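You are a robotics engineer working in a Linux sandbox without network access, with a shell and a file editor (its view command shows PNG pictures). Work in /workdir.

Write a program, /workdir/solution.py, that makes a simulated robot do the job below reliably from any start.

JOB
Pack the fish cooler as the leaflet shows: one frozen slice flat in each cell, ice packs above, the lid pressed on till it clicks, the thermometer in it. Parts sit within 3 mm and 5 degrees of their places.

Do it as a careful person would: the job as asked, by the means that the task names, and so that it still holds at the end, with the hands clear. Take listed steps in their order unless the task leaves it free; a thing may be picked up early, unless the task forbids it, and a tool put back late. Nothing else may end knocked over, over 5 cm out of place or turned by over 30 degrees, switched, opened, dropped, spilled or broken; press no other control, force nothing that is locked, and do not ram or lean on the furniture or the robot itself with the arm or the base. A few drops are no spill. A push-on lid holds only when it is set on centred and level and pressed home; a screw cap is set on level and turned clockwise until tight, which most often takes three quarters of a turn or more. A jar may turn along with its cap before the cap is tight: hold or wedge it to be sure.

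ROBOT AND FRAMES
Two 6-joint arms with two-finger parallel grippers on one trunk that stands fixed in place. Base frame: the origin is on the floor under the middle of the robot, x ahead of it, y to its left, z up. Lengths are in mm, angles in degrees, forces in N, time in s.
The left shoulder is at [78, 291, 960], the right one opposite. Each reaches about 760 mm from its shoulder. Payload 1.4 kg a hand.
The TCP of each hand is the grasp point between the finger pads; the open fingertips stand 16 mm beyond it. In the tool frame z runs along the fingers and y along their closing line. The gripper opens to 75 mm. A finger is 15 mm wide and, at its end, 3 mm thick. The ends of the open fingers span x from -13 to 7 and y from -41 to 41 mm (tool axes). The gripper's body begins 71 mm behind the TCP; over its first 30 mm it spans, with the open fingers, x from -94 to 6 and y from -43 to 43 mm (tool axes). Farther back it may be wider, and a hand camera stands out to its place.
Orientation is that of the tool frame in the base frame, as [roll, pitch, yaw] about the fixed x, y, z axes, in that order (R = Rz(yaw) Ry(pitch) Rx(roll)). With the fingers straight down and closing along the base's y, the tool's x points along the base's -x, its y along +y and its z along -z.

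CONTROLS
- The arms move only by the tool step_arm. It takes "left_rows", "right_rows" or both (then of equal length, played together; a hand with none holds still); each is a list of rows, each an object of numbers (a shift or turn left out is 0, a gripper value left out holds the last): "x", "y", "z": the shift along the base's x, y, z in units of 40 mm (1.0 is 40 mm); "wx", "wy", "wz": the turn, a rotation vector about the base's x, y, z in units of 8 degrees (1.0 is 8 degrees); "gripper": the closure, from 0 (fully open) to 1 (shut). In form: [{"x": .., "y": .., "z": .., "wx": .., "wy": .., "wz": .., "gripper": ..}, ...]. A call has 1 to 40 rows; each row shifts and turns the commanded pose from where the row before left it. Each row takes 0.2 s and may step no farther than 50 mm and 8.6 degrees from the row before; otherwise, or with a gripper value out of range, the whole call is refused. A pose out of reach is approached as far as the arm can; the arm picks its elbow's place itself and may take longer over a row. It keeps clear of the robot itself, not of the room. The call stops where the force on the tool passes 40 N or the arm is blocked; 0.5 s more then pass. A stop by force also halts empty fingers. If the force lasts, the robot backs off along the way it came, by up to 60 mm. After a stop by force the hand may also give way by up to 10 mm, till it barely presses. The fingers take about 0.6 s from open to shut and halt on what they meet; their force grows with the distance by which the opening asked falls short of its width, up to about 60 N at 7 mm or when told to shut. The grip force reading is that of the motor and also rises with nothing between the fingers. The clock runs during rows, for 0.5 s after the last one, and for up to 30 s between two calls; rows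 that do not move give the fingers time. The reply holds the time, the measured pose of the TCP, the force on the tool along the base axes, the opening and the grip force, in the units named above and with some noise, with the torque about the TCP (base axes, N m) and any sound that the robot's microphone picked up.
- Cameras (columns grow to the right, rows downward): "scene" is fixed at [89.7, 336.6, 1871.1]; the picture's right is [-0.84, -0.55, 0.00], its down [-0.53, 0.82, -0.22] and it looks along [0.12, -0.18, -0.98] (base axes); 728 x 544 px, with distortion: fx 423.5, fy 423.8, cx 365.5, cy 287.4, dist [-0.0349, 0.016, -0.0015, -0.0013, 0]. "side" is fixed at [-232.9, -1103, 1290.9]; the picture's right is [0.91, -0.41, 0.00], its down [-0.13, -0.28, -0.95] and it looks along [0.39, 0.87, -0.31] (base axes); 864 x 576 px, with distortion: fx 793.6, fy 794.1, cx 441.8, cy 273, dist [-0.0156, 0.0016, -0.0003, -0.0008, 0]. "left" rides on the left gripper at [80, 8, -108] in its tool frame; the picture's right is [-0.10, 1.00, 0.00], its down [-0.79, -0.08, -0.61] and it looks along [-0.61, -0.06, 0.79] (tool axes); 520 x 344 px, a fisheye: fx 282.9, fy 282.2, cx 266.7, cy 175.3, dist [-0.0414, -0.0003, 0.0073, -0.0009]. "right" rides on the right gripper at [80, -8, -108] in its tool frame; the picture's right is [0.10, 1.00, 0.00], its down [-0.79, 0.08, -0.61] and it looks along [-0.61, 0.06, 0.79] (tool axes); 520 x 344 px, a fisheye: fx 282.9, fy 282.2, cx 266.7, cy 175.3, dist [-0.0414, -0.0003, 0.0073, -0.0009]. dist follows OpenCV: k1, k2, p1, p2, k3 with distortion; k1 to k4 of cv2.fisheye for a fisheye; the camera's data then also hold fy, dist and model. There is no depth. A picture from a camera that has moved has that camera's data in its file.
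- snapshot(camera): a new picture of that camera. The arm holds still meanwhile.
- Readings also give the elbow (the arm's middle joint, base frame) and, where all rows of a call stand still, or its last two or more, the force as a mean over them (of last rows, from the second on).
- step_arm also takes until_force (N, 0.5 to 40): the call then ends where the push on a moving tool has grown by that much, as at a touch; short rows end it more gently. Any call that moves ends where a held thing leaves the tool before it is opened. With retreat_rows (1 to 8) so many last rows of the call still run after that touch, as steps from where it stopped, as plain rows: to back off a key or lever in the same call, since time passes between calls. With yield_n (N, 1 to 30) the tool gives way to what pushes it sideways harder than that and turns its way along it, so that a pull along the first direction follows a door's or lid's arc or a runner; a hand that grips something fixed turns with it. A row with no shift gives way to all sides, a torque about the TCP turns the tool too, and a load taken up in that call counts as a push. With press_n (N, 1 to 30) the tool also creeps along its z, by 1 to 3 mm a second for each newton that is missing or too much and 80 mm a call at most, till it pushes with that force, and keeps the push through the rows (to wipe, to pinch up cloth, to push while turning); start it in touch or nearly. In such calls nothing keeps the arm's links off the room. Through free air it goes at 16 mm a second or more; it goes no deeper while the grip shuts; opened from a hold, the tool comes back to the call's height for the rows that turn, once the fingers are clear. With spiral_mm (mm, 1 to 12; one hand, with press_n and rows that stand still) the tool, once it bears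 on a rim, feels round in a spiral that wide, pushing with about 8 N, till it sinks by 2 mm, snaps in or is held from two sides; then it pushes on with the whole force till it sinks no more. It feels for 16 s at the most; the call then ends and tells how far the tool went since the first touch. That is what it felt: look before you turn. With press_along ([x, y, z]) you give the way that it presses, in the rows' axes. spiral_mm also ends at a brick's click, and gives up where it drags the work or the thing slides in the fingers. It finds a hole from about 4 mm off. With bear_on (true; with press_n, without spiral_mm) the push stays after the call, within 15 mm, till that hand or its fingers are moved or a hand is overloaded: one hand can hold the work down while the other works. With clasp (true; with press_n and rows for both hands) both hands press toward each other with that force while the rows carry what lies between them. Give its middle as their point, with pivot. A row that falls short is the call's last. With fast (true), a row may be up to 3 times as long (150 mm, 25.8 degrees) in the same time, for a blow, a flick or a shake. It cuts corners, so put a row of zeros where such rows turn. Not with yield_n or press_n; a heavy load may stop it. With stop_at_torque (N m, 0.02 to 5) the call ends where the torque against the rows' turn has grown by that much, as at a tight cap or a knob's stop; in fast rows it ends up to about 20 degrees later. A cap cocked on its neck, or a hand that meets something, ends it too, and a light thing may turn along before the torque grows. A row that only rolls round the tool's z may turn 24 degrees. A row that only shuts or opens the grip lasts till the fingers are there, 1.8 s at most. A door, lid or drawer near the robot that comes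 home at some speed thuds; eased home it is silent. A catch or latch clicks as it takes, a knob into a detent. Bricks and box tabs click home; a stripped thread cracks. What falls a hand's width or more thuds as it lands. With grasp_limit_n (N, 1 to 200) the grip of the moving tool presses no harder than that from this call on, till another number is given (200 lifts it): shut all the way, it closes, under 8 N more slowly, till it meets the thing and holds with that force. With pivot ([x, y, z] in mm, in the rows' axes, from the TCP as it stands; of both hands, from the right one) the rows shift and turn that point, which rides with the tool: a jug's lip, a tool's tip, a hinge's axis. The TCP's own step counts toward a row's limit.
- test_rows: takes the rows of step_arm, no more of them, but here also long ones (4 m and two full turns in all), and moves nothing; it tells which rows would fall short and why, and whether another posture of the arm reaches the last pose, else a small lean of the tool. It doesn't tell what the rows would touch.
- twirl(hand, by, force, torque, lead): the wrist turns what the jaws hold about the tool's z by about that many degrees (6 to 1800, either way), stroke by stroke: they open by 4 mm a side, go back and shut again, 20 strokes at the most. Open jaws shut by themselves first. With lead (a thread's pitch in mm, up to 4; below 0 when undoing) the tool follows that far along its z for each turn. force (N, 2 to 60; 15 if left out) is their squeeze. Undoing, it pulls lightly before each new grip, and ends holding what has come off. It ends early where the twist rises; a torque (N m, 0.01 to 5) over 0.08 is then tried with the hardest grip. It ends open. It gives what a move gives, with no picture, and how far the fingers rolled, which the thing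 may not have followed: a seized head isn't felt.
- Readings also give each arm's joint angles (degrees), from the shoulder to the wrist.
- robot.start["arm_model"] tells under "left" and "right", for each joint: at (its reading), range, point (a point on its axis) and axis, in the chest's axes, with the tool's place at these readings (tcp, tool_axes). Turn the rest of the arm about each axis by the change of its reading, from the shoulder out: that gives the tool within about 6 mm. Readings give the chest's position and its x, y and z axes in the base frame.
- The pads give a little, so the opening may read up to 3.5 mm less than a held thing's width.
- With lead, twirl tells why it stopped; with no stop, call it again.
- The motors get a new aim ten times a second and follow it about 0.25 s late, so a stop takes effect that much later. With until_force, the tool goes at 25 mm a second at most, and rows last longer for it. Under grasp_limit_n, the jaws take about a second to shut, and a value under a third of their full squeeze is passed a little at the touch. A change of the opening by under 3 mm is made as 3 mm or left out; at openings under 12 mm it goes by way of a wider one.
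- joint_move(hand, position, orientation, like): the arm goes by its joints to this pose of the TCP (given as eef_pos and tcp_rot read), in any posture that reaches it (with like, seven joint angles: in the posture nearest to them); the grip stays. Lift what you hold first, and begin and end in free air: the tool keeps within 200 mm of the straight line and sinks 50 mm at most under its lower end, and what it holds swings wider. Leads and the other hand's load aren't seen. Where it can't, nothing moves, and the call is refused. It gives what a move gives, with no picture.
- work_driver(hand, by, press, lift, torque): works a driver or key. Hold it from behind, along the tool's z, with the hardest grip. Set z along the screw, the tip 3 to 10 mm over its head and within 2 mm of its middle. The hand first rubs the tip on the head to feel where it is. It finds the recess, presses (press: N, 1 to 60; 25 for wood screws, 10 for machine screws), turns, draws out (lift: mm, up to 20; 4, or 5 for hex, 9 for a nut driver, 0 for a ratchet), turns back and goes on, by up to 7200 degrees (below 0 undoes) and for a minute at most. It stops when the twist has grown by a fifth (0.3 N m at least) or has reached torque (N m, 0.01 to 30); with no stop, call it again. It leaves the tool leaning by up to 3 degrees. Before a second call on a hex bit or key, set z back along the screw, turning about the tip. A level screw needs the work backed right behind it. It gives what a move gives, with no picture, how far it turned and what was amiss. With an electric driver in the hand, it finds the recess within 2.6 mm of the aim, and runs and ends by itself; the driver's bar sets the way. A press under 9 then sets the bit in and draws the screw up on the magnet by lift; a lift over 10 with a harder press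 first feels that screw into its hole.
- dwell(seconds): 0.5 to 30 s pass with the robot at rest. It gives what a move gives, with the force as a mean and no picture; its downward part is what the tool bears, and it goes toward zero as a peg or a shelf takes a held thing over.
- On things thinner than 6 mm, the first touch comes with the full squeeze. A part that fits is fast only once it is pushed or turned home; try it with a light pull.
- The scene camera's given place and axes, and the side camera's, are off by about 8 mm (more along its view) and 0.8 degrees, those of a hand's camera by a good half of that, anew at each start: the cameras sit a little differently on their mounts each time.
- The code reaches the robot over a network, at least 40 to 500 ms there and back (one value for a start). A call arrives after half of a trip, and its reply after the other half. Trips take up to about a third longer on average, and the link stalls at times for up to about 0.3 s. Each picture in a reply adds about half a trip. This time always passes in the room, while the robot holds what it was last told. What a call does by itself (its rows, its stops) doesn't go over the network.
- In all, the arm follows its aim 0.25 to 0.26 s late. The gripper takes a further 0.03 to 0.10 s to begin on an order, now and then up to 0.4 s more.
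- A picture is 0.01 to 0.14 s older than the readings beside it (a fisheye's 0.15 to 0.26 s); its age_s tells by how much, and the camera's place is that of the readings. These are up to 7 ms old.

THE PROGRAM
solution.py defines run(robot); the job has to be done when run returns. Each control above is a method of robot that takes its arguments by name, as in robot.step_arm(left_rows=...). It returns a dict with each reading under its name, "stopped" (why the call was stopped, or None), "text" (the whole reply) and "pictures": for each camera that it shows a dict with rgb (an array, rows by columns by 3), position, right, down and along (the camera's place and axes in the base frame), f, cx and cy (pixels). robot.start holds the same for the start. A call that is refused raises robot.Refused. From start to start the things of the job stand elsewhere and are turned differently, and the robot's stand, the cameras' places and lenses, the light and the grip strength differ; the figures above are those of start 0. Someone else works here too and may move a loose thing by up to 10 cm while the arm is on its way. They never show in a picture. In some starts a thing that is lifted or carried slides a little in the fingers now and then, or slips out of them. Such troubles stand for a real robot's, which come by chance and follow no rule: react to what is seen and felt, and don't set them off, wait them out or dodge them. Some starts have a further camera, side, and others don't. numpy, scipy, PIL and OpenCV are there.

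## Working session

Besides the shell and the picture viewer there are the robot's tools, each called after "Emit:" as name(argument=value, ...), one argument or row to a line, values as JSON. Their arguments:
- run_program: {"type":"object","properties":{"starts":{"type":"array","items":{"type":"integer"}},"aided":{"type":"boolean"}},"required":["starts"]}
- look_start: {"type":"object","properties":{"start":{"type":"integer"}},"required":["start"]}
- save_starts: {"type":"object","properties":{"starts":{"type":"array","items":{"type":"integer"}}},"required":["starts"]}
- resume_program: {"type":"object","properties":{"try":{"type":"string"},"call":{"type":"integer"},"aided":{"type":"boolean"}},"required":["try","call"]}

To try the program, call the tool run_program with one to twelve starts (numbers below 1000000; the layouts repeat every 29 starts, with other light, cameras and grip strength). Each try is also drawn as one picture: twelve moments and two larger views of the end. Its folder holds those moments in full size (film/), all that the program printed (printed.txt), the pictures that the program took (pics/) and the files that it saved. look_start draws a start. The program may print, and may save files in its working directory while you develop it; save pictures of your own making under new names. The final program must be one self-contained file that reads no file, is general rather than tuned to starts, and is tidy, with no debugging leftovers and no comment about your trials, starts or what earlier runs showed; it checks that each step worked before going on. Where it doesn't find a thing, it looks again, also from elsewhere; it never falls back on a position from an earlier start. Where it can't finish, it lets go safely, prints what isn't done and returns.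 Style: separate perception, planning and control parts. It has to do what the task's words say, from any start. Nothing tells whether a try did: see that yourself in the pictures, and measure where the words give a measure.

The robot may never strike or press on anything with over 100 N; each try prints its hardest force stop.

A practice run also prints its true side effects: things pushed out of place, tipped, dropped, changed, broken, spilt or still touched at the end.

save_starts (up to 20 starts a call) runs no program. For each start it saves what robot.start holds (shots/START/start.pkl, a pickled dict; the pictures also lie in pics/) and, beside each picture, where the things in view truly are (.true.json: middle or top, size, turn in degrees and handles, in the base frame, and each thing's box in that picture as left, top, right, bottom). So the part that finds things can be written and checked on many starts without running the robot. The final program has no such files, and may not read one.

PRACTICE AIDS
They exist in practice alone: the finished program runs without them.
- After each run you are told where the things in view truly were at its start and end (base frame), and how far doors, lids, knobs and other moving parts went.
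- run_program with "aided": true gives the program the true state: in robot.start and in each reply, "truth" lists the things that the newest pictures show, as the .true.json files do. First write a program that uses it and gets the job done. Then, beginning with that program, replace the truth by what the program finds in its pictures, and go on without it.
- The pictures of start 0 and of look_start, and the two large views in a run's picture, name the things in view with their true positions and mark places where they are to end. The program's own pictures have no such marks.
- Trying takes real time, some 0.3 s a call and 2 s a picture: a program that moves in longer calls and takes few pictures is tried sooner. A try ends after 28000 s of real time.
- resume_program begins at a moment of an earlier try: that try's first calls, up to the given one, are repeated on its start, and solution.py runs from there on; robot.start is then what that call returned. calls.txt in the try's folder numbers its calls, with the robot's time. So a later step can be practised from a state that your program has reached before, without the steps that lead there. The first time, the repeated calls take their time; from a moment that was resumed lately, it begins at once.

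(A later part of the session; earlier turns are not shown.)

View /workdir/v/a.png

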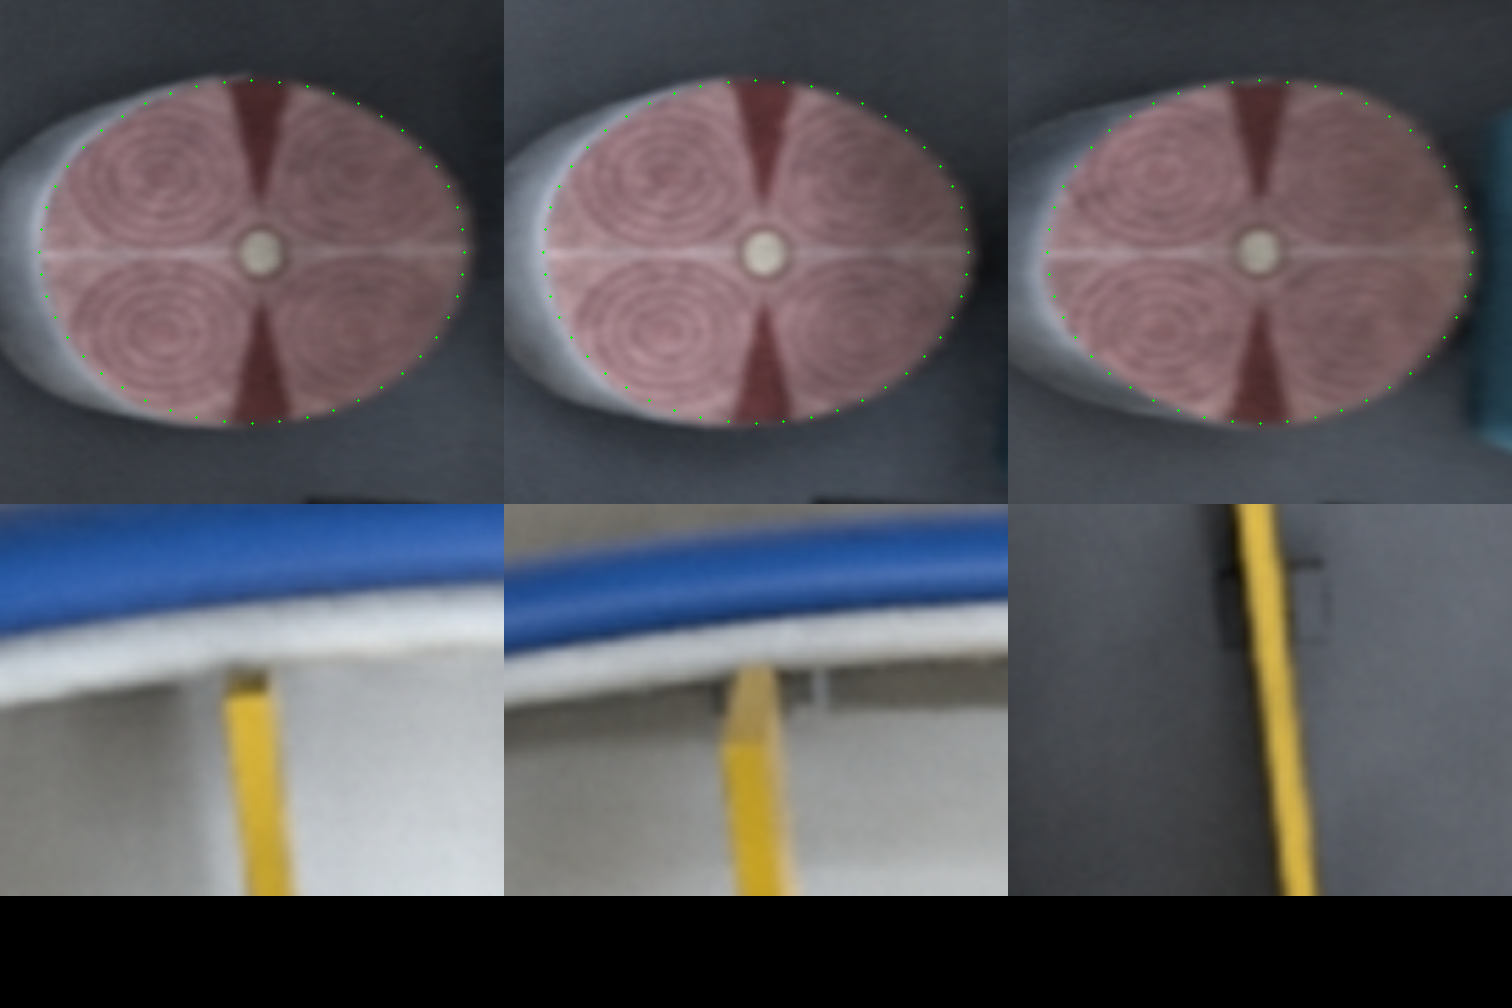

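```bash
cd /workdir/dev; python3 - <<'EOF'
import json
for s in range(0,29):
    T=json.load(open(f'/workdir/shots/{s}/pics/000_scene.true.json'))['things']
    print(s,[int(t['yaw']) for t in T if 'slice' in t['name']],[int(t['yaw']) for t in T if 'ice pack' in t['name']],[int(t['yaw']) for t in T if 'divider' in t['name']],[int(t['yaw']) for t in T if 'thermo' in t['name']],[int(t['yaw']) for t in T if 'lid' in t['name']])
EOF
```

```text
0 [-78, -92, 120, -95, -81, 90] [-86, -86, -86] [-89, -89, -89] [-89] [-89]
1 [-86, -4, -91, -103, -89, 82] [-94, -94, -94] [-90, -90, -90] [-90] [-90]
2 [-81, -95, -86, -98, -84, 87] [-89, -89, -89] [-91, -91, -91] [-91] [-91]
3 [-79, -93, -84, -96, -82, 89] [-87, -87, -87] [-91, -91, -91] [-91] [-91]
4 [-81, -95, -86, -98, -84, 87] [-89, -89, -89] [-90, -90, -90] [-90] [-90]
5 [-82, -96, 150, -99, -85, 86] [-90, -90, -90] [-88, -88, -88] [-88] [-88]
6 [-85, -99, -90, -102, -88, 83] [-93, -93, -93] [-90, -90, -90] [-90] [-90]
7 [-85, 178, -90, -102, -88, 83] [-93, -93, -93] [-90, -90, -90] [-90] [-90]
8 [-83, -97, 31, -100, -86, -90] [-91, -91, -91] [-88, -88, -88] [-88] [-88]
9 [-83, -97, 89, -100, -86, 85] [-91, -91, -91] [-92, -92, -92] [-92] [-92]
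10 [-81, -95, -86, -98, -84, 87] [-89, -89, -89] [-91, -91, -91] [-91] [-91]
11 [-83, -97, -88, -100, -86, 85] [-91, -91, -91] [-91, -91, -91] [-91] [-91]
12 [-83, -97, -88, -100, -86, 177] [-91, -91, -91] [-91, -91, -91] [-91] [-91]
13 [-84, -98, -89, -101, -9, 84] [-92, -92, -92] [-91, -91, -91] [-91] [-91]
14 [-81, -95, -86, -98, -84, 87] [-89, -89, -89] [-90, -90, -90] [-90] [-90]
15 [-82, -96, -87, -99, -85, 86] [-90, -90, -90] [-92, -92, -92] [-92] [-92]
16 [-80, -94, -85, -97, -83, 91] [-88, -88, -88] [-92, -92, -92] [-92] [-92]
17 [-82, -96, -87, -99, -85, 86] [-90, -90, -90] [-90, -90, -90] [-90] [-90]
18 [-82, -96, -87, -99, -85, 86] [-90, -90, -90] [-87, -87, -87] [-87] [-87]
19 [-82, -96, -87, -99, -85, 86] [-90, -90, -90] [-89, -89, -89] [-89] [-89]
20 [-81, -95, -90, -98, -84, 87] [-89, -89, -89] [-90, -90, -90] [-90] [-90]
21 [-84, -98, -89, -101, -87, 84] [-92, -92, -92] [-88, -88, -88] [-88] [-88]
22 [-83, -97, -88, -100, -86, 142] [-91, -91, -91] [-87, -87, -87] [-87] [-87]
23 [-82, 12, -87, -99, -85, 86] [-90, -90, -90] [-88, -88, -88] [-88] [-88]
24 [-82, -96, -176, -99, -85, 86] [-90, -90, -90] [-90, -90, -90] [-90] [-90]
25 [-82, -96, -177, -99, -85, -91] [-90, -90, -90] [-90, -90, -90] [-90] [-90]
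26 [-84, -98, -89, -101, -87, 84] [-92, -92, -92] [-86, -86, -86] [-86] [-86]
27 [-81, -95, -86, -98, -84, 87] [-89, -89, -89] [-87, -87, -87] [-87] [-87]
28 [-79, -93, -167, -96, -82, 89] [-87, -87, -87] [-90, -90, -90] [-90] [-90]
```

```bash
cd /workdir/dev; wc -l src/*.py; cat build.sh; cat src/a_head.py; cat src/b_perc.py
```

```text
  104 src/a_head.py
  377 src/b_perc.py
  164 src/c_kin.py
  167 src/d_plan.py
  387 src/e_ctrl.py
 1199 total
#!/bin/bash
cd /workdir/dev; cat src/*.py > main.py
"""Packs the fish cooler: dividers, slices, ice packs, lid and thermometer, in the leaflet's order.

Lengths are in mm and angles in degrees. Poses are 4 x 4 matrices. A part's own frame has its origin
in the middle of its underside, x along its length and z up.

Perception  finds the parts by their coloured outlines and fits their poses to the pictures.
Planning    models the arms and chooses the hand, the grasp and the way for each part.
Control     moves the arms, and checks each pick and each placing by sight and by touch.
"""
import math
from dataclasses import dataclass, field

import cv2
import numpy as np
from scipy.linalg import block_diag
from scipy.ndimage import map_coordinates
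from scipy.spatial.transform import Rotation

TABLE = 740.0
TRAY = 744.0
WORK_AREA = (150, 740, -460, 760)


# ======================================================================================================
# Geometry
# ======================================================================================================

def frame(rotation=None, position=(0, 0, 0)):
    pose = np.eye(4)
    if rotation is not None:
        pose[:3, :3] = rotation
    pose[:3, 3] = position
    return pose


def shift(x=0.0, y=0.0, z=0.0):
    return frame(None, (x, y, z))


def turn(axis, angle):
    i, j = {"x": (1, 2), "y": (2, 0), "z": (0, 1)}[axis]
    pose = np.eye(4)
    pose[i, i] = pose[j, j] = math.cos(math.radians(angle))
    pose[j, i] = math.sin(math.radians(angle))
    pose[i, j] = -pose[j, i]
    return pose


def level(x, y, z, yaw):
    return shift(x, y, z) @ turn("z", yaw)


def inverse(pose):
    return frame(pose[:3, :3].T, -pose[:3, :3].T @ pose[:3, 3])


def apply(pose, points):
    return np.asarray(points) @ pose[:3, :3].T + pose[:3, 3]


def twist(vector):
    """The pose for three shifts and a rotation vector."""
    return frame(cv2.Rodrigues(np.radians(np.asarray(vector[3:6], float)))[0], vector[:3])


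def untwist(pose):
    return np.r_[pose[:3, 3], Rotation.from_matrix(pose[:3, :3]).as_rotvec(degrees=True)]


def gap(start, end):
    """Shift and turn from one pose to another, along the axes that both are given in."""
    return untwist(frame(end[:3, :3] @ start[:3, :3].T, end[:3, 3] - start[:3, 3]))


def moved(pose, step):
    """The pose after a step as gap() gives it."""
    return frame(twist(step)[:3, :3] @ pose[:3, :3], pose[:3, 3] + step[:3])


def yaw_of(pose):
    return math.degrees(math.atan2(pose[1, 0], pose[0, 0]))


def lean_of(pose):
    return math.degrees(math.acos(min(1.0, pose[2, 2])))


def levelled(pose, z=None):
    return level(pose[0, 3], pose[1, 3], pose[2, 3] if z is None else z, yaw_of(pose))


def apart(one, other):
    """Distance between two poses as seen from above."""
    return float(np.hypot(*(one[:2, 3] - other[:2, 3])))


def unit(vectors):
    return vectors / np.maximum(np.linalg.norm(vectors, axis=-1, keepdims=True), 1e-9)


def norm(vector):
    return float(np.linalg.norm(vector))


# ======================================================================================================
# Perception
# ======================================================================================================

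# Weights on red, green and blue that are high inside an outline of that colour and low around it.
COLOURS = {"blue": (-1, 0, 1), "liner": (1, 0, -1), "pink": (1, -2, 1), "cyan": (-1, 1, 0),
           "yellow": (.5, .5, -1), "white": (.33, .33, .33), "dark": (-.33, -.33, -.33)}


@dataclass
class Outline:
    """Points on the edges of a shape. Of an upright side, the top or the foot bounds what is seen."""
    colour: str
    top: np.ndarray
    foot: np.ndarray
    tangent: np.ndarray
    rounding: float = 0.0
    vital: bool = True

    def normals(self):
        return np.cross(self.tangent, (0, 0, 1))

    def seen_from(self, eye):
        """The silhouette's points, and the directions that lead out of it."""
        facing = ((eye - self.top) * self.normals()).sum(1) > 0
        core = np.where(facing[:, None], self.foot, self.top)
        outward = unit(np.cross(self.tangent, eye - core))
        return core + self.rounding * outward, outward


def prism(colour, places, normals, foot, top, rounding=0.0, vital=True):
    places, normals = np.array(places, float), unit(np.array(normals, float))
    ones = np.ones(len(places))
    return Outline(colour, np.c_[places, ones * (top - rounding)], np.c_[places, ones * (foot + rounding)],
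                   np.c_[-normals[:, 1], normals[:, 0], ones * 0], rounding, vital)


def box(colour, length, width, foot, top, rounding=0.0, corner=2.0, at=0.0, step=4.0, vital=True):
    half = np.array([length, width]) / 2 - rounding
    places, normals = [], []
    for axis in (0, 1):
        span = max(half[1 - axis] - corner, 0.5)
        for along in np.linspace(-span, span, max(4, int(2 * span / step))):
            for sign in (-1, 1):
                places.append(np.roll([sign * half[axis], along], axis) + (at, 0))
                normals.append(np.roll([sign, 0], axis))
    return prism(colour, places, normals, foot, top, rounding, vital)


def oval(colour, length, width, height, count, vital=True):
    angles = np.linspace(0, 2 * np.pi, count, endpoint=False)
    ring = np.c_[np.cos(angles), np.sin(angles)]
    return prism(colour, ring * (length / 2, width / 2), ring * (width, length), height, height, vital=vital)


def finger_outline(opening):
    """The fingers as the hand's camera sees them, in the tool frame."""
    heights = np.array([13, 5, -5, -15, -25, -35, -45.])
    outer = np.c_[5.8 + (16 - heights) / 130, [2.8, 4.2, 5.9, 7.8, 11.9, 16, 20.1], heights]
    heights = np.array([15, 5, -5, -15, -25, -35.])
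    inner = np.c_[[-.6, -14.6, -23.4, -31.1, -39.1, -47.1], 1.9 * (16 - heights) / 50, heights]
    tip = np.array([[3.7, .5, 16], [3.7, 1.5, 16]])
    points, tangents = [], []
    for side in (1, -1):
        for chain, sense in ((outer, 1), (inner, -1), (tip, 1)):
            chain = (chain + (0, opening / 2, 0)) * (1, side, 1)
            for a, b in zip(chain, chain[1:]):
                points += [a + share * (b - a) for share in (.125, .375, .625, .875)]
                tangents += [unit(b - a) * -sense * side] * 4
    return Outline("dark", np.array(points), np.array(points), np.array(tangents))


@dataclass(eq=False)
class Kind:
    name: str
    size: tuple
    outlines: list
    count: int = 1
    rests_on: float = TRAY

    def corners(self, grow=0.0):
        x, y, z = self.size[0] / 2 + grow, self.size[1] / 2 + grow, self.size[2]
        return np.array([(a, b, c) for c in (0, z) for a, b in ((-x, -y), (x, -y), (x, y), (-x, y))])


BASE = Kind("base", (252, 174, 62), [box("liner", 239.2, 160.8, 62, 62, corner=8)], rests_on=TABLE)
LONG = Kind("long divider", (226, 3, 24), [box("yellow", 225.5, 2.7, 0, 24)])
CROSS = Kind("cross divider", (148, 3, 42), [box("yellow", 147.7, 2.7, 0, 42)], count=2)
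SLICE = Kind("slice", (62, 50, 18), [oval("pink", 60.8, 48.9, 18, 48)], count=6)
ICE = Kind("ice pack", (148, 56, 20), [box("cyan", 148.3, 56.4, 0, 20, rounding=5)], count=3)
LID = Kind("lid", (252, 174, 36), [box("blue", 54.4, 14, 18, 36, rounding=1, at=at, step=2.5) for at in (-56.3, 56.3)]
           + [oval("dark", 5.8, 5.8, 18, 12, vital=False)])
THERMOMETER = Kind("thermometer", (36, 36, 28), [oval("white", 34.4, 34.4, 28, 32), oval("dark", 3.5, 3.5, 28.4, 24, False)],
                   rests_on=747.0)
KINDS = (BASE, LID, LONG, CROSS, ICE, SLICE, THERMOMETER)


class View:
    """A picture with its lens and the pose that it was taken from."""

    def __init__(self, picture, pose=None):
        self.rgb = picture["rgb"].astype(np.float32)
        self.focal = np.array([picture["f"], picture.get("fy", picture["f"])])
        self.centre = np.array([picture["cx"], picture["cy"]])
        self.dist = np.r_[picture.get("dist", []), np.zeros(5)]
        self.fisheye = picture.get("model") == "fisheye"
        self.pose = stated_pose(picture) if pose is None else pose
        self.clear = np.zeros(self.rgb.shape[:2], np.uint8)
        self.clear[3:-3, 3:-3] = 1
        self._channels = {}

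    def project(self, points):
        """Pixels for points in the camera's own frame."""
        k = self.dist
        if self.fisheye:
            radius = np.hypot(points[..., 0], points[..., 1]) + 1e-9
            angle = np.minimum(np.arctan2(radius, points[..., 2]), 1.5)
            a2 = angle * angle
            bent = angle * (1 + a2 * (k[0] + a2 * (k[1] + a2 * (k[2] + a2 * k[3]))))
            return points[..., :2] * (bent / radius)[..., None] * self.focal + self.centre
        depth = np.maximum(points[..., 2], 1.0)
        x, y = np.clip(points[..., 0] / depth, -2, 2), np.clip(points[..., 1] / depth, -2, 2)
        r2 = x * x + y * y
        gain = 1 + r2 * (k[0] + r2 * (k[1] + r2 * k[4]))
        return np.stack([x * gain + 2 * k[2] * x * y + k[3] * (r2 + 2 * x * x),
                         y * gain + k[2] * (r2 + 2 * y * y) + 2 * k[3] * x * y], -1) * self.focal + self.centre

    def pixels(self, points):
        return self.project(apply(inverse(self.pose), points))

    def cover(self, corners, margin=3):
        """Rules out what lies behind the convex body with these corners, given in the camera's frame."""
        corners = np.asarray(corners, float)
        shares = np.linspace(0, 1, 5)[:, None, None, None]
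        cloud = (corners[None, :, None] * shares + corners[None, None] * (1 - shares)).reshape(-1, 3)
        hull = cv2.convexHull(np.round(self.project(cloud)).astype(np.int32))
        cv2.fillConvexPoly(self.clear, hull, 0)
        cv2.polylines(self.clear, [hull], True, 0, 2 * margin + 1)

    def cover_hand(self, mount, opening):
        finger = np.array([(6, 0, 16), (6, 3, 16), (-3, 0, 16), (7, 8, -15), (7.5, 24, -52), (-24, 0, -5),
                           (-60, 0, -50), (7.5, 0, -60), (0, 24, -70)]) + (0, opening / 2, 0)
        body = [(x, y, z) for x in (-94, 8) for y in (-55, 55) for z in (-62, -100)]
        for corners in (finger, finger * (1, -1, 1), body):
            self.cover(apply(inverse(mount), corners), 2)

    def sample(self, image, pixels, order=1):
        return map_coordinates(image, [pixels[..., 1], pixels[..., 0]], order=order, cval=0)

    def is_clear(self, pixels):
        return self.sample(self.clear, pixels, 0) > 0

    def channel(self, colour):
        if colour not in self._channels:
            self._channels[colour] = self.rgb @ np.array(COLOURS[colour], np.float32)
        return self._channels[colour]

    def likeness(self, colour):
        """How much each pixel looks like that colour, whatever the light on it."""
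        logs = np.log(self.rgb + 8)
        red, blue = logs[..., 0] - logs[..., 1], logs[..., 2] - logs[..., 1]
        if colour == "white":
            return logs.min(2) / 0.8
        if colour == "pink":
            return np.clip((red + .7 * blue - .05) / .1, 0, 1) * np.clip((blue + .2) / .1, 0, 1)
        if colour == "yellow":
            return np.clip((-blue - red - .1) / .3, 0, 1)
        if colour == "cyan":
            return np.clip((-red - .7 * blue - .08) / .15, 0, 1) * np.clip((.4 - blue) / .15, 0, 1)
        deep_blue = np.clip((blue - red - .2) / .4, 0, 1) * np.clip((blue + .6 * red + .06) / .12, 0, 1)
        return deep_blue if colour == "blue" else -deep_blue


def stated_pose(picture):
    axes = np.array([picture["right"], picture["down"], picture["along"]]).T
    return frame(Rotation.from_matrix(axes).as_matrix(), picture["position"])


def detect(view, kind, area, cell, floor, most=8):
    """Likely level poses of a kind of part on that floor, best first, by matching its outline in plan."""
    outlines = [outline for outline in kind.outlines if outline.vital]
    places = np.vstack([outline.top[:, :2] + outline.rounding * outline.normals()[:, :2] for outline in outlines])
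    normals = np.vstack([outline.normals() for outline in outlines])
    chosen = np.random.default_rng(0).permutation(len(places))[:64]
    places, bearings = places[chosen], np.degrees(np.arctan2(normals[chosen, 1], normals[chosen, 0]))
    pad = int(np.linalg.norm(places, axis=1).max() / cell) + 2
    x, y = np.meshgrid(np.arange(area[0] - pad * cell, area[1] + pad * cell, cell),
                       np.arange(area[2] - pad * cell, area[3] + pad * cell, cell), indexing="ij")
    likeness = view.likeness(outlines[0].colour)
    planes = []
    for height in (outlines[0].top[0, 2], outlines[0].foot[0, 2]):
        pixels = view.pixels(np.stack([x, y, np.full_like(x, floor + height)], -1))
        plan = cv2.GaussianBlur(view.sample(likeness, pixels).astype(np.float32), (0, 0), 0.9)
        slope = np.stack(np.gradient(plan), -1)
        clear = cv2.erode(view.is_clear(pixels).astype(np.uint8), np.ones((3, 3))) > 0
        planes.append((unit(slope), np.clip(np.linalg.norm(slope, axis=-1) / .07 - .25, 0, 1), clear))
    responses = []
    for bearing in np.radians(np.arange(0, 360, 10)):
        normal = np.array([math.cos(bearing), math.sin(bearing)], np.float32)
        edges = []
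        for direction, strength, clear in planes:
            agreement = np.clip(direction @ -normal, 0, 1) ** 2
            edge = strength * agreement * agreement * agreement
            edges.append(np.where(clear, np.maximum(edge, .7 * cv2.dilate(edge, np.ones((3, 3)))), np.float32(.35)))
        facing = (view.pose[0, 3] - x) * normal[0] + (view.pose[1, 3] - y) * normal[1] > 0
        responses.append(np.where(facing, edges[1], edges[0]))
    rows, columns = x.shape[0] - 2 * pad, x.shape[1] - 2 * pad
    best, best_yaw = np.zeros((rows, columns), np.float32), np.zeros((rows, columns))
    for yaw in np.arange(0, 180, 2 if kind.size[0] > 100 else 10):
        offsets = np.round(places @ turn("z", yaw)[:2, :2].T / cell).astype(int) + pad
        score = np.zeros((rows, columns), np.float32)
        for (i, j), bearing in zip(offsets, np.round((bearings + yaw) / 10).astype(int) % 36):
            score += responses[bearing][i:i + rows, j:j + columns]
        best_yaw[score > best] = yaw
        best = np.maximum(best, score)
    best /= len(places)
    found = []
    while len(found) < most and best.max() > 0.5:
        i, j = np.unravel_index(best.argmax(), best.shape)
        found.append((float(best[i, j]), level(x[i + pad, j + pad], y[i + pad, j + pad], floor, best_yaw[i, j])))
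        footprint = (apply(found[-1][1], kind.corners(15)[:4])[:, :2] - (area[0], area[2])) / cell
        cv2.fillConvexPoly(best, np.round(footprint[:, ::-1]).astype(np.int32), 0)
    return found


def trace(view, outline, pose, radius):
    """Looks across an outline, posed in the camera's frame, for the picture's edges.

    Returns the outline's points, the edge pixels, their normals, which points are in view and which found one.
    """
    points, outward = outline.seen_from(inverse(pose)[:3, 3])
    pixels = view.project(apply(pose, points))
    along = unit(view.project(apply(pose, points + outline.tangent * .2)) - pixels)
    across = np.c_[-along[:, 1], along[:, 0]]
    across *= np.sign(((view.project(apply(pose, points + outward * .2)) - pixels) * across).sum(1))[:, None]
    steps = np.arange(-math.ceil(radius) - 1.5, math.ceil(radius) + 1.6, 0.5)
    line = pixels[:, None] + steps[None, :, None] * across[:, None]
    profile = sum(view.sample(view.channel(outline.colour), line + side * along[:, None]) for side in (-1, 0, 1)) / 3
    light = view.sample(view.channel("white"), line)
    clear = view.is_clear(line)
    fall = (profile[:, :-4] - profile[:, 4:]) * (clear[:, :-4] & clear[:, 4:])
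    contrast = fall / (np.maximum(light[:, :-4], light[:, 4:]) + 30)
    steps = steps[2:-2]
    peak = (fall[:, 1:-1] >= fall[:, :-2]) & (fall[:, 1:-1] > fall[:, 2:]) & (contrast[:, 1:-1] > 0.05)
    merit = peak * fall[:, 1:-1] * np.exp(-.5 * (steps[1:-1] / radius) ** 2)
    rows, at = np.arange(len(points)), merit.argmax(1) + 1
    before, here, after = fall[rows, at - 1], fall[rows, at], fall[rows, at + 1]
    offset = steps[at] + .25 * (before - after) / np.minimum(before - 2 * here + after, -1e-6)
    middle = len(steps) // 2 + 2
    in_view = clear[:, middle - 3] & clear[:, middle + 3]
    return points, pixels + offset[:, None] * across, across, in_view, in_view & (merit.max(1) > 0)


@dataclass
class Fit:
    values: np.ndarray
    covariance: np.ndarray
    surprise: float
    matched: np.ndarray
    in_view: np.ndarray
    total: np.ndarray

    def holds(self, index=0, least_seen=0.3, least_matched=0.65):
        """Whether enough of that shape is in view, and most of what is in view lies on edges."""
        return (self.in_view[index] >= least_seen * self.total[index]
                and self.matched[index] >= least_matched * self.in_view[index])


def fit(view, shapes, poses_for, mean, covariance, radius, start=None):
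    """Fits values with a Gaussian prior so that the shapes, posed by poses_for(values), lie on the edges."""
    nudge, count = 1e-3, len(mean)
    values = np.array(mean if start is None else start, float)
    prior = np.linalg.inv(covariance)
    origins = [inverse(pose) for pose in poses_for(values)]
    rates = np.zeros((len(shapes), 6, count))
    for j in range(count):
        for i, pose in enumerate(poses_for(values + nudge * np.eye(count)[j])):
            change = origins[i] @ pose
            rates[i, :, j] = np.r_[change[:3, 3], change[2, 1], change[0, 2], change[1, 0]] / nudge
    stages = 2 + int(2 * math.log2(radius / 1.5))
    for reach in list(np.geomspace(radius, 2, stages)) + [2]:
        traces = [[trace(view, outline, pose, reach) for outline in shape]
                  for shape, pose in zip(shapes, poses_for(values))]
        for scale in (reach / 1.5, reach / 2.5, reach / 4):
            information, pull = prior.copy(), prior @ (mean - values)
            tally = np.zeros((len(shapes), 3))
            for i, pose in enumerate(poses_for(values)):
                for outline, (points, edges, across, in_view, found) in zip(shapes[i], traces[i]):
                    seen = apply(pose, points)
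                    pixels = view.project(seen)
                    miss = ((edges - pixels) * across).sum(1)
                    slope = ((view.project(seen[None] + .01 * pose[:3, :3].T[:, None]) - pixels) * across).sum(2).T / .01
                    jacobian = np.c_[slope, np.cross(points, slope)] @ rates[i]
                    weight = found / (1 + (miss / scale) ** 2) ** 2 / max(scale * 1.4, .7) ** 2
                    information += jacobian.T @ (weight[:, None] * jacobian)
                    pull += jacobian.T @ (weight * miss)
                    if outline.vital:
                        close = abs(miss) < .6 + .4 * np.linalg.norm(slope, axis=1)
                        tally[i] += (found & close).sum(), in_view.sum(), len(points)
            values = values + np.linalg.solve(information, pull)
    surprise = math.sqrt((values - mean) @ prior @ (values - mean))
    return Fit(values, np.linalg.inv(information), surprise, *tally.T)


def fit_part(view, kind, guess, spread, radius):
    """The pose of one part near a guess, and the fit. The spread is along and about the part's own axes."""
    near = inverse(view.pose) @ guess
    result = fit(view, [kind.outlines], lambda values: [near @ twist(values)], np.zeros(6),
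                 np.diag(np.square(spread)), radius)
    return guess @ twist(result.values), result


def refit(view, kind, guess, spread, radius, **demands):
    """The pose of a part near a guess, or None where the picture does not bear it out."""
    pose, result = fit_part(view, kind, guess, spread, radius)
    if result.holds(**demands) and result.surprise < 7:
        return along_needle(view, pose) if kind is THERMOMETER else pose
    return None


def along_needle(view, pose):
    """The thermometer's pose, turned so that its x runs along the needle."""
    angles = np.radians(np.arange(360))
    rays = np.c_[np.cos(angles), np.sin(angles), angles * 0][:, None] * np.linspace(3, 9, 10)[:, None] + (0, 0, 28.3)
    light = view.sample(view.channel("white"), view.pixels(apply(pose, rays))).mean(1)
    return pose @ turn("z", np.argmin(sum(np.roll(light, step) for step in range(-4, 5))))


def search(view, kind, near, span, floor, least_seen=0.3):
    """The poses, nearest first, at which a hand's camera shows such a part on that floor around a place."""
    x, y = near[:2, 3]
    poses = []
    for _, pose in detect(view, kind, (x - span, x + span, y - span, y + span), 2, floor, kind.count + 2):
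        spread = (4, 4, 2, .4, .4, 25 if kind is SLICE else .1 if kind is THERMOMETER else 3)
        poses.append(refit(view, kind, aligned(pose, near), spread, 7, least_seen=least_seen))
    return sorted((pose for pose in poses if pose is not None), key=lambda pose: apart(pose, near))


def aligned(pose, like):
    """Of the two poses that a half turn makes alike, the one nearer to another."""
    return pose if pose[:3, 0] @ like[:3, 0] >= 0 else pose @ turn("z", 180)


def overlap(kind, pose, other_kind, other_pose, grow=0.0):
    """Whether the footprints of two parts meet."""
    shapes = [apply(p, k.corners(g)[:4])[:, :2].astype(np.float32)
              for k, p, g in ((kind, pose, grow), (other_kind, other_pose, 0))]
    return cv2.intersectConvexConvex(*shapes)[0] > 0


@dataclass(eq=False)
class Part:
    kind: Kind
    pose: np.ndarray

    def meets(self, other, grow=None):
        grow = -min(self.kind.size[1] / 2 - 1.5, 8) if grow is None else grow
        return overlap(self.kind, self.pose, other.kind, other.pose, grow)


def survey(views, known=(), kinds=KINDS):
    """The parts that the fixed camera's pictures show lying about, apart from those already known."""
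    parts = list(known)
    for kind in kinds:
        candidates = []
        for view in views:
            for score, pose in detect(view, kind, WORK_AREA, 3, kind.rests_on, kind.count + 3):
                pose, result = fit_part(view, kind, pose, (3, 3, 3, .2, .2, 20 if kind is SLICE else 2), 3)
                if score > (.85 if kind in (LID, THERMOMETER) else .65) and result.holds(least_matched=.4):
                    merit = score + .2 * result.matched[0] / result.total[0]
                    candidates.append((merit, Part(kind, levelled(pose, kind.rests_on))))
        for _, part in sorted(candidates, key=lambda candidate: -candidate[0]):
            if sum(other.kind is kind for other in parts) < kind.count and not any(map(part.meets, parts)):
                parts.append(part)
    return parts[len(known):]
```

```bash
cd /workdir/dev; cat src/c_kin.py src/d_plan.py
```

```text
# ======================================================================================================
# Planning
# ======================================================================================================

SIDES = {"left": 1, "right": -1}
DOWN = turn("y", 180)
UPPER_ARM, FOREARM, WRIST, HAND, TCP_OFFSET = 264.0, 252.2, 73.8, 166.6, 44.0
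# Azimuth, shoulder, elbow bend, wrist pitch, wrist lean and roll, a little inside their stops.
JOINT_RANGE = np.array([(-140, 140), (-80, 110), (14, 156), (-70, 98), (-80, 80), (-113, 113)])


def forward(hand, q):
    return (shift(60, 300 * SIDES[hand], 960) @ turn("z", q[0]) @ shift(20) @ turn("y", q[1]) @ shift(z=UPPER_ARM)
            @ turn("y", q[2]) @ shift(z=FOREARM) @ turn("y", q[3]) @ shift(z=WRIST)
            @ turn("x", q[4]) @ turn("z", q[5]) @ shift(TCP_OFFSET, 0, HAND))


def joints_for(hand, tool):
    """Joint angles for a tool pose; beyond the arm's reach the elbow comes out straight."""
    x, y, z = tool[:3, 3] - TCP_OFFSET * tool[:3, 0] - HAND * tool[:3, 2] - (60, 300 * SIDES[hand], 960)
    azimuth = math.atan2(y, x)
    axes = turn("z", -math.degrees(azimuth)) @ tool
    pitch = math.atan2(axes[0, 2], axes[2, 2]) % (2 * math.pi)
    out, up = math.hypot(x, y) - 20 - WRIST * math.sin(pitch), z - WRIST * math.cos(pitch)
    bend = math.acos(max(-1, min(1, (out ** 2 + up ** 2 - UPPER_ARM ** 2 - FOREARM ** 2) / (2 * UPPER_ARM * FOREARM))))
    shoulder = math.atan2(out, up) - math.atan2(FOREARM * math.sin(bend), UPPER_ARM + FOREARM * math.cos(bend))
    return np.degrees([azimuth, shoulder, bend, pitch - shoulder - bend,
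                       -math.asin(max(-1, min(1, axes[1, 2]))), math.atan2(axes[1, 0], axes[1, 1])])


def weight_torques(q):
    """Torques (N m) that the arm's own weight puts on shoulder, elbow and wrist."""
    upper, fore, wrist = np.sin(np.radians(np.cumsum(q[1:4])))
    at_wrist = wrist * (1.1 * WRIST + .7 * .3 * HAND)
    at_elbow = at_wrist + fore * FOREARM * 2.0
    return np.array([at_elbow + upper * UPPER_ARM * 3.15, at_elbow, at_wrist]) * 9.8e-3


class ArmModel:
    """Where a hand and its camera truly are, given the readings.

    Its values: six joint offsets, three joints' sag per N m, the camera's seat, and the hand's shift at a
    place in the middle of the arm's range.
    """
    SPREAD = np.array([1.5, 2.5, 2.5, 3, 2, 3.5, .08, .08, .15, 4, 4, 4, .45, .45, .45, 10, 10, 4])

    def __init__(self, hand, stated_mount):
        self.hand = hand
        self.stated_mount = stated_mount
        self._middle = shift(420, 300 * SIDES[hand], 800) @ DOWN
        self.values = np.r_[np.zeros(6), .14, .15, .3, np.zeros(9)]
        self.offset = self._offset(self.values)

    def mount(self, values=None):
        return self.stated_mount @ twist((self.values if values is None else values)[9:15])

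    @staticmethod
    def _deflection(q, values):
        return values[:6] + np.r_[0, values[6:9] * weight_torques(q), 0, 0]

    def _deflected(self, reading, values):
        q = joints_for(self.hand, reading)
        return forward(self.hand, q + self._deflection(q, values))

    def _offset(self, values):
        return values[15:18] + self._middle[:3, 3] - self._deflected(self._middle, values)[:3, 3]

    def adopt(self, values):
        self.values, self.offset = values, self._offset(values)

    def true_pose(self, reading, values=None):
        if values is None:
            return shift(*self.offset) @ self._deflected(reading, self.values)
        return shift(*self._offset(values)) @ self._deflected(reading, values)

    def _joints(self, tool):
        true = joints_for(self.hand, shift(*-self.offset) @ tool)
        first = true - self._deflection(true, self.values)
        return true, true - self._deflection(first, self.values)

    def reading_for(self, tool):
        return forward(self.hand, self._joints(tool)[1])

    def leeway(self, tool):
        """Degrees left to the nearest joint stop at this pose; below zero where it cannot be had."""
        true, read = self._joints(tool)
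        leeway = min((read - JOINT_RANGE[:, 0]).min(), (JOINT_RANGE[:, 1] - read).min(), true[2] - JOINT_RANGE[2, 0])
        return leeway if leeway < 0 or clears_trunk(forward(self.hand, read)) else -1.0


def clears_trunk(tool):
    """Whether fingers, gripper and camera keep off the platform that the arms stand on."""
    balls = np.array([(80, 0, -108, 28), (0, 40, 10, 10), (0, -40, 10, 10), (0, 52, -60, 14), (0, -52, -60, 14),
                      (-85, 40, -80, 14), (-85, -40, -80, 14)], float)
    x, y, z = apply(tool, balls[:, :3]).T
    return bool(np.all((x - balls[:, 3] > 166) | (z - balls[:, 3] > 848) | (abs(y) - balls[:, 3] > 436)))


class Calibration:
    """Refines an arm's model, and the places of some landmarks, picture by picture."""
    JITTER = np.array([.5, .5, .5, .15, .15, .15])

    def __init__(self, model, landmarks):
        self.model, self.landmarks = model, landmarks
        self.size = len(model.values)
        self.values = np.r_[model.values, np.zeros(3 * len(landmarks))]
        spreads = [(2.5, 2.5, 12 if part.kind is SLICE else 2) for part in landmarks]
        self.covariance = np.diag(np.r_[model.SPREAD, np.ravel(spreads)] ** 2)
        self.pictures = 0

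    def landmark(self, index, values=None):
        x, y, yaw = (self.values if values is None else values)[self.size + 3 * index:][:3]
        return self.landmarks[index].pose @ level(x, y, 0, yaw)

    def _fit(self, view, shapes, poses_for, radius, tries):
        mean, covariance = np.r_[self.values, np.zeros(6)], block_diag(self.covariance, np.diag(self.JITTER ** 2))
        starts = [mean] + list(np.random.default_rng(0).multivariate_normal(mean, covariance, tries - 1))
        fits = [fit(view, shapes, poses_for, mean, covariance, radius, start) for start in starts]
        return max(fits, key=lambda result: result.matched.sum())

    def _keep(self, result):
        self.values, self.covariance = result.values[:-6], result.covariance[:-6, :-6]
        self.model.adopt(self.values[:self.size])

    def add_fingers(self, picture, opening):
        def poses_for(values):
            return [inverse(self.model.mount(values)) @ twist(values[-6:])]
        result = self._fit(View(picture), [[finger_outline(opening)]], poses_for, 12, 4)
        if result.holds(least_matched=.5) and result.surprise < 6:
            self._keep(result)

    def add(self, picture, opening):
        """Takes in one picture from the hand's camera; tells whether it showed the landmarks."""
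        self.add_fingers(picture, opening)
        reading = stated_pose(picture) @ inverse(self.model.stated_mount)

        def camera(values):
            return self.model.true_pose(reading, values) @ twist(values[-6:]) @ self.model.mount(values)

        view = View(picture, camera(np.r_[self.values, np.zeros(6)]))
        view.cover_hand(self.model.mount(), opening)
        chosen = [i for i, part in enumerate(self.landmarks)
                  if view.is_clear(view.pixels(apply(self.landmark(i), part.kind.outlines[0].top))).mean() > .3]
        for final in (False, True):
            if not chosen:
                return False

            def poses_for(values):
                seen_from = inverse(camera(values))
                return [seen_from @ self.landmark(i, values) for i in chosen]

            shapes = [self.landmarks[i].kind.outlines for i in chosen]
            result = self._fit(view, shapes, poses_for, 14, 24 if self.pictures == 0 else 6 if self.pictures < 3 else 3)
            sound = [i for n, i in enumerate(chosen) if result.holds(n, .25)]
            if final or sound == chosen:
                break
            chosen = sound
        if sound != chosen or result.matched.sum() < 70 or result.surprise > 9:
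            return False
        self._keep(result)
        self.pictures += 1
        return True


# Where the parts belong, in the cooler base's frame, in the leaflet's order.
FLOOR, LEDGE, RIM = 12.0, 36.0, 62.0
BAYS = (-77.0, 0.0, 77.0)
LID_SEAT = shift(z=56)
STEPS = ((LONG, [shift(z=FLOOR)]),
         (CROSS, [level(x, 0, FLOOR, 90) for x in (-38.5, 38.5)]),
         (SLICE, [level(x, y, FLOOR, 90) for x in BAYS for y in (-37.6, 37.6)]),
         (ICE, [level(x, 0, LEDGE, 90) for x in BAYS]),
         (LID, [LID_SEAT]),
         (THERMOMETER, [LID_SEAT @ level(0, 0, 2, 34)]))
TRAVEL_HEIGHT = 885.0


@dataclass(eq=False)
class Grasp:
    """A way to hold a part: the tool's pose in the part's frame, and what the fingers meet there."""
    tool: np.ndarray
    tilt: float
    width: float
    opening: float
    force: float
    cost: float


def tool_at(x, y, tip_height, yaw, tilt):
    """The tool pose with the fingertips at a point; tilted fingers point away from the camera's side."""
    return level(x, y, tip_height, yaw) @ turn("y", -tilt) @ DOWN @ shift(-1.5, 0, -16)


def grasps_for(kind):
    def family(x, tip_height, yaw, tilts, best, width, opening, force, cost=0.0):
        return [Grasp(turn("z", flip) @ tool_at(x, 0, tip_height, yaw, tilt), tilt, width, opening, force,
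                      cost + abs(tilt - best) / 8) for flip in (0, 180) for tilt in tilts]
    if kind is LONG:
        return family(-56, 9, 0, (0, 8, 16), 0, 3, 22, 35)
    if kind is CROSS:
        return family(-18, 27, 0, (0, 8, 16, 24), 4, 3, 22, 35)
    if kind is SLICE:
        return family(0, 9, 0, (-8, 0, 4, 10, 15, 20, 24, 28), 14, 50, 66, 20)
    if kind is ICE:
        return family(-6, 7, 0, (0, 8, 15, 22, 30, 38), 16, 56, 72, 30)
    if kind is LID:
        return [grasp for yaw in (90, -90) for grasp in family(56.3, 21, yaw, (0, 8, 15, 22, 30, 36), 10, 54, 72, 45)]
    return [grasp for yaw in range(-34, 146, 30) for grasp in family(0, 18.5, yaw, (0, 8, 16, 24), 6, 36, 58, 25)]


def suits_seat(kind, grasp, seat):
    """Whether the fingers' slanted backs and fronts keep off the cooler's rim at that seat."""
    if kind is not SLICE:
        return True
    towards_middle = (seat @ grasp.tool)[1, 0] * seat[1, 3] < 0
    return grasp.tilt >= 10 if towards_middle else grasp.tilt <= 28


def strain(model, tool):
    """A cost for working at this pose and above it; infinite where the arm cannot."""
    leeway = model.leeway(tool)
    for rise in (35, TRAVEL_HEIGHT - tool[2, 3]) if leeway > 2 else ():
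        leeway = min(leeway, model.leeway(shift(z=rise) @ tool) + 2)
    return max(0.0, 14 - leeway) / 4 if leeway > 2 else math.inf


def finger_room(part, grasp, others):
    """Whether the open fingers come down beside the part without meeting a neighbour."""
    tips = part.pose @ grasp.tool @ shift(z=16)
    sweep = Kind("fingers", (24, grasp.opening + 12, 0), [])
    return not any(overlap(sweep, levelled(tips), other.kind, other.pose) for other in others if other is not part)


@dataclass
class Move:
    """One hand takes one part to a seat in the cooler or, with no seat, to a place on the tray."""
    cost: float
    hand: str
    part: Part
    grasp: Grasp
    goal: np.ndarray
    seat: np.ndarray = None


def picks_for(models, part, others):
    picks = []
    for grasp in grasps_for(part.kind):
        crowding = 0 if finger_room(part, grasp, others) else 6
        for hand, model in models.items():
            picks.append((grasp.cost + crowding + strain(model, part.pose @ grasp.tool), hand, grasp))
    return [pick for pick in picks if pick[0] < math.inf]


def placings_for(models, kind, base, seat):
    """The costs of setting a part on a seat, by hand and by the grasp's index."""
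    placings = {}
    for index, grasp in enumerate(grasps_for(kind)):
        for hand, model in models.items():
            for goal in (seat, seat @ turn("z", 180)):
                cost = strain(model, base @ goal @ grasp.tool) if suits_seat(kind, grasp, goal) else math.inf
                if cost < math.inf:
                    placings.setdefault((hand, index), []).append((cost, goal))
    return placings


def direct_moves(models, part, others, seat, placings):
    moves = []
    for index, grasp in enumerate(grasps_for(part.kind)):
        for hand, model in models.items():
            if (hand, index) in placings:
                cost = grasp.cost + strain(model, part.pose @ grasp.tool)
                if cost < math.inf:
                    cost += 0 if finger_room(part, grasp, others) else 6
                    moves += [Move(cost + more, hand, part, grasp, goal, seat) for more, goal in placings[hand, index]]
    return moves


def free_places(part, others, ground):
    """Level poses for a part within the ground's outline, with room for the fingers on both sides."""
    roomy = Kind("room", (part.kind.size[0] + 8, part.kind.size[1] + 40, 0), [])
    for x in np.arange(ground[:, 0].min() + 20, ground[:, 0].max(), 16):
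        for y in np.arange(ground[:, 1].min() + 20, ground[:, 1].max(), 16):
            for yaw in range(0, 180, 20):
                pose = level(x, y, TRAY, yaw)
                inside = all(cv2.pointPolygonTest(ground, (float(a), float(b)), True) > -4
                             for a, b, _ in apply(pose, part.kind.corners()[:4]))
                if inside and not any(overlap(roomy, pose, other.kind, other.pose) for other in others
                                      if other is not part):
                    yield pose


def next_move(models, kind, parts, base, seats, ground):
    """The best move of a part to a seat or, where no hand has one, to a place from which there is one."""
    own = [part for part in parts if part.kind is kind]
    placings = [placings_for(models, kind, base, seat) for seat in seats]
    moves = [[move for part in own for move in direct_moves(models, part, parts, seat, ways)]
             for seat, ways in zip(seats, placings)]
    choices = [len({move.part for move in seat_moves}) for seat_moves in moves]
    ranked = [(move.cost + 2 * count, move) for count, seat_moves in zip(choices, moves) for move in seat_moves]
    if ranked:
        return min(ranked, key=lambda entry: entry[0])[1]
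    best = None
    for part in own if kind in (SLICE, ICE) else ():
        picks = sorted(picks_for(models, part, parts), key=lambda pick: pick[0])
        for pose in free_places(part, parts, ground):
            onward = [move.cost for seat, ways in zip(seats, placings)
                      for move in direct_moves(models, Part(kind, pose), [], seat, ways)]
            for cost, hand, grasp in picks if onward else ():
                for goal in (pose, pose @ turn("z", 180)):
                    total = cost + min(onward) + apart(goal, part.pose) / 200
                    if best is None or total < best.cost:
                        total += strain(models[hand], goal @ grasp.tool)
                        if total < (best.cost if best else math.inf):
                            best = Move(total, hand, part, grasp, goal)
        if best is not None:
            break
    return best


def base_cost(models, base):
    """How hard the hardest seat is to serve with the left hand, with the cooler standing there."""
    worst = 0.0
    for kind, seats in STEPS:
        grasps = grasps_for(kind)
        for seat in seats:
            ways = placings_for({"left": models["left"]}, kind, base, seat)
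            worst = max(worst, min([grasps[index].cost + min(cost for cost, _ in goals)
                                    for (_, index), goals in ways.items()], default=math.inf))
    return worst
```

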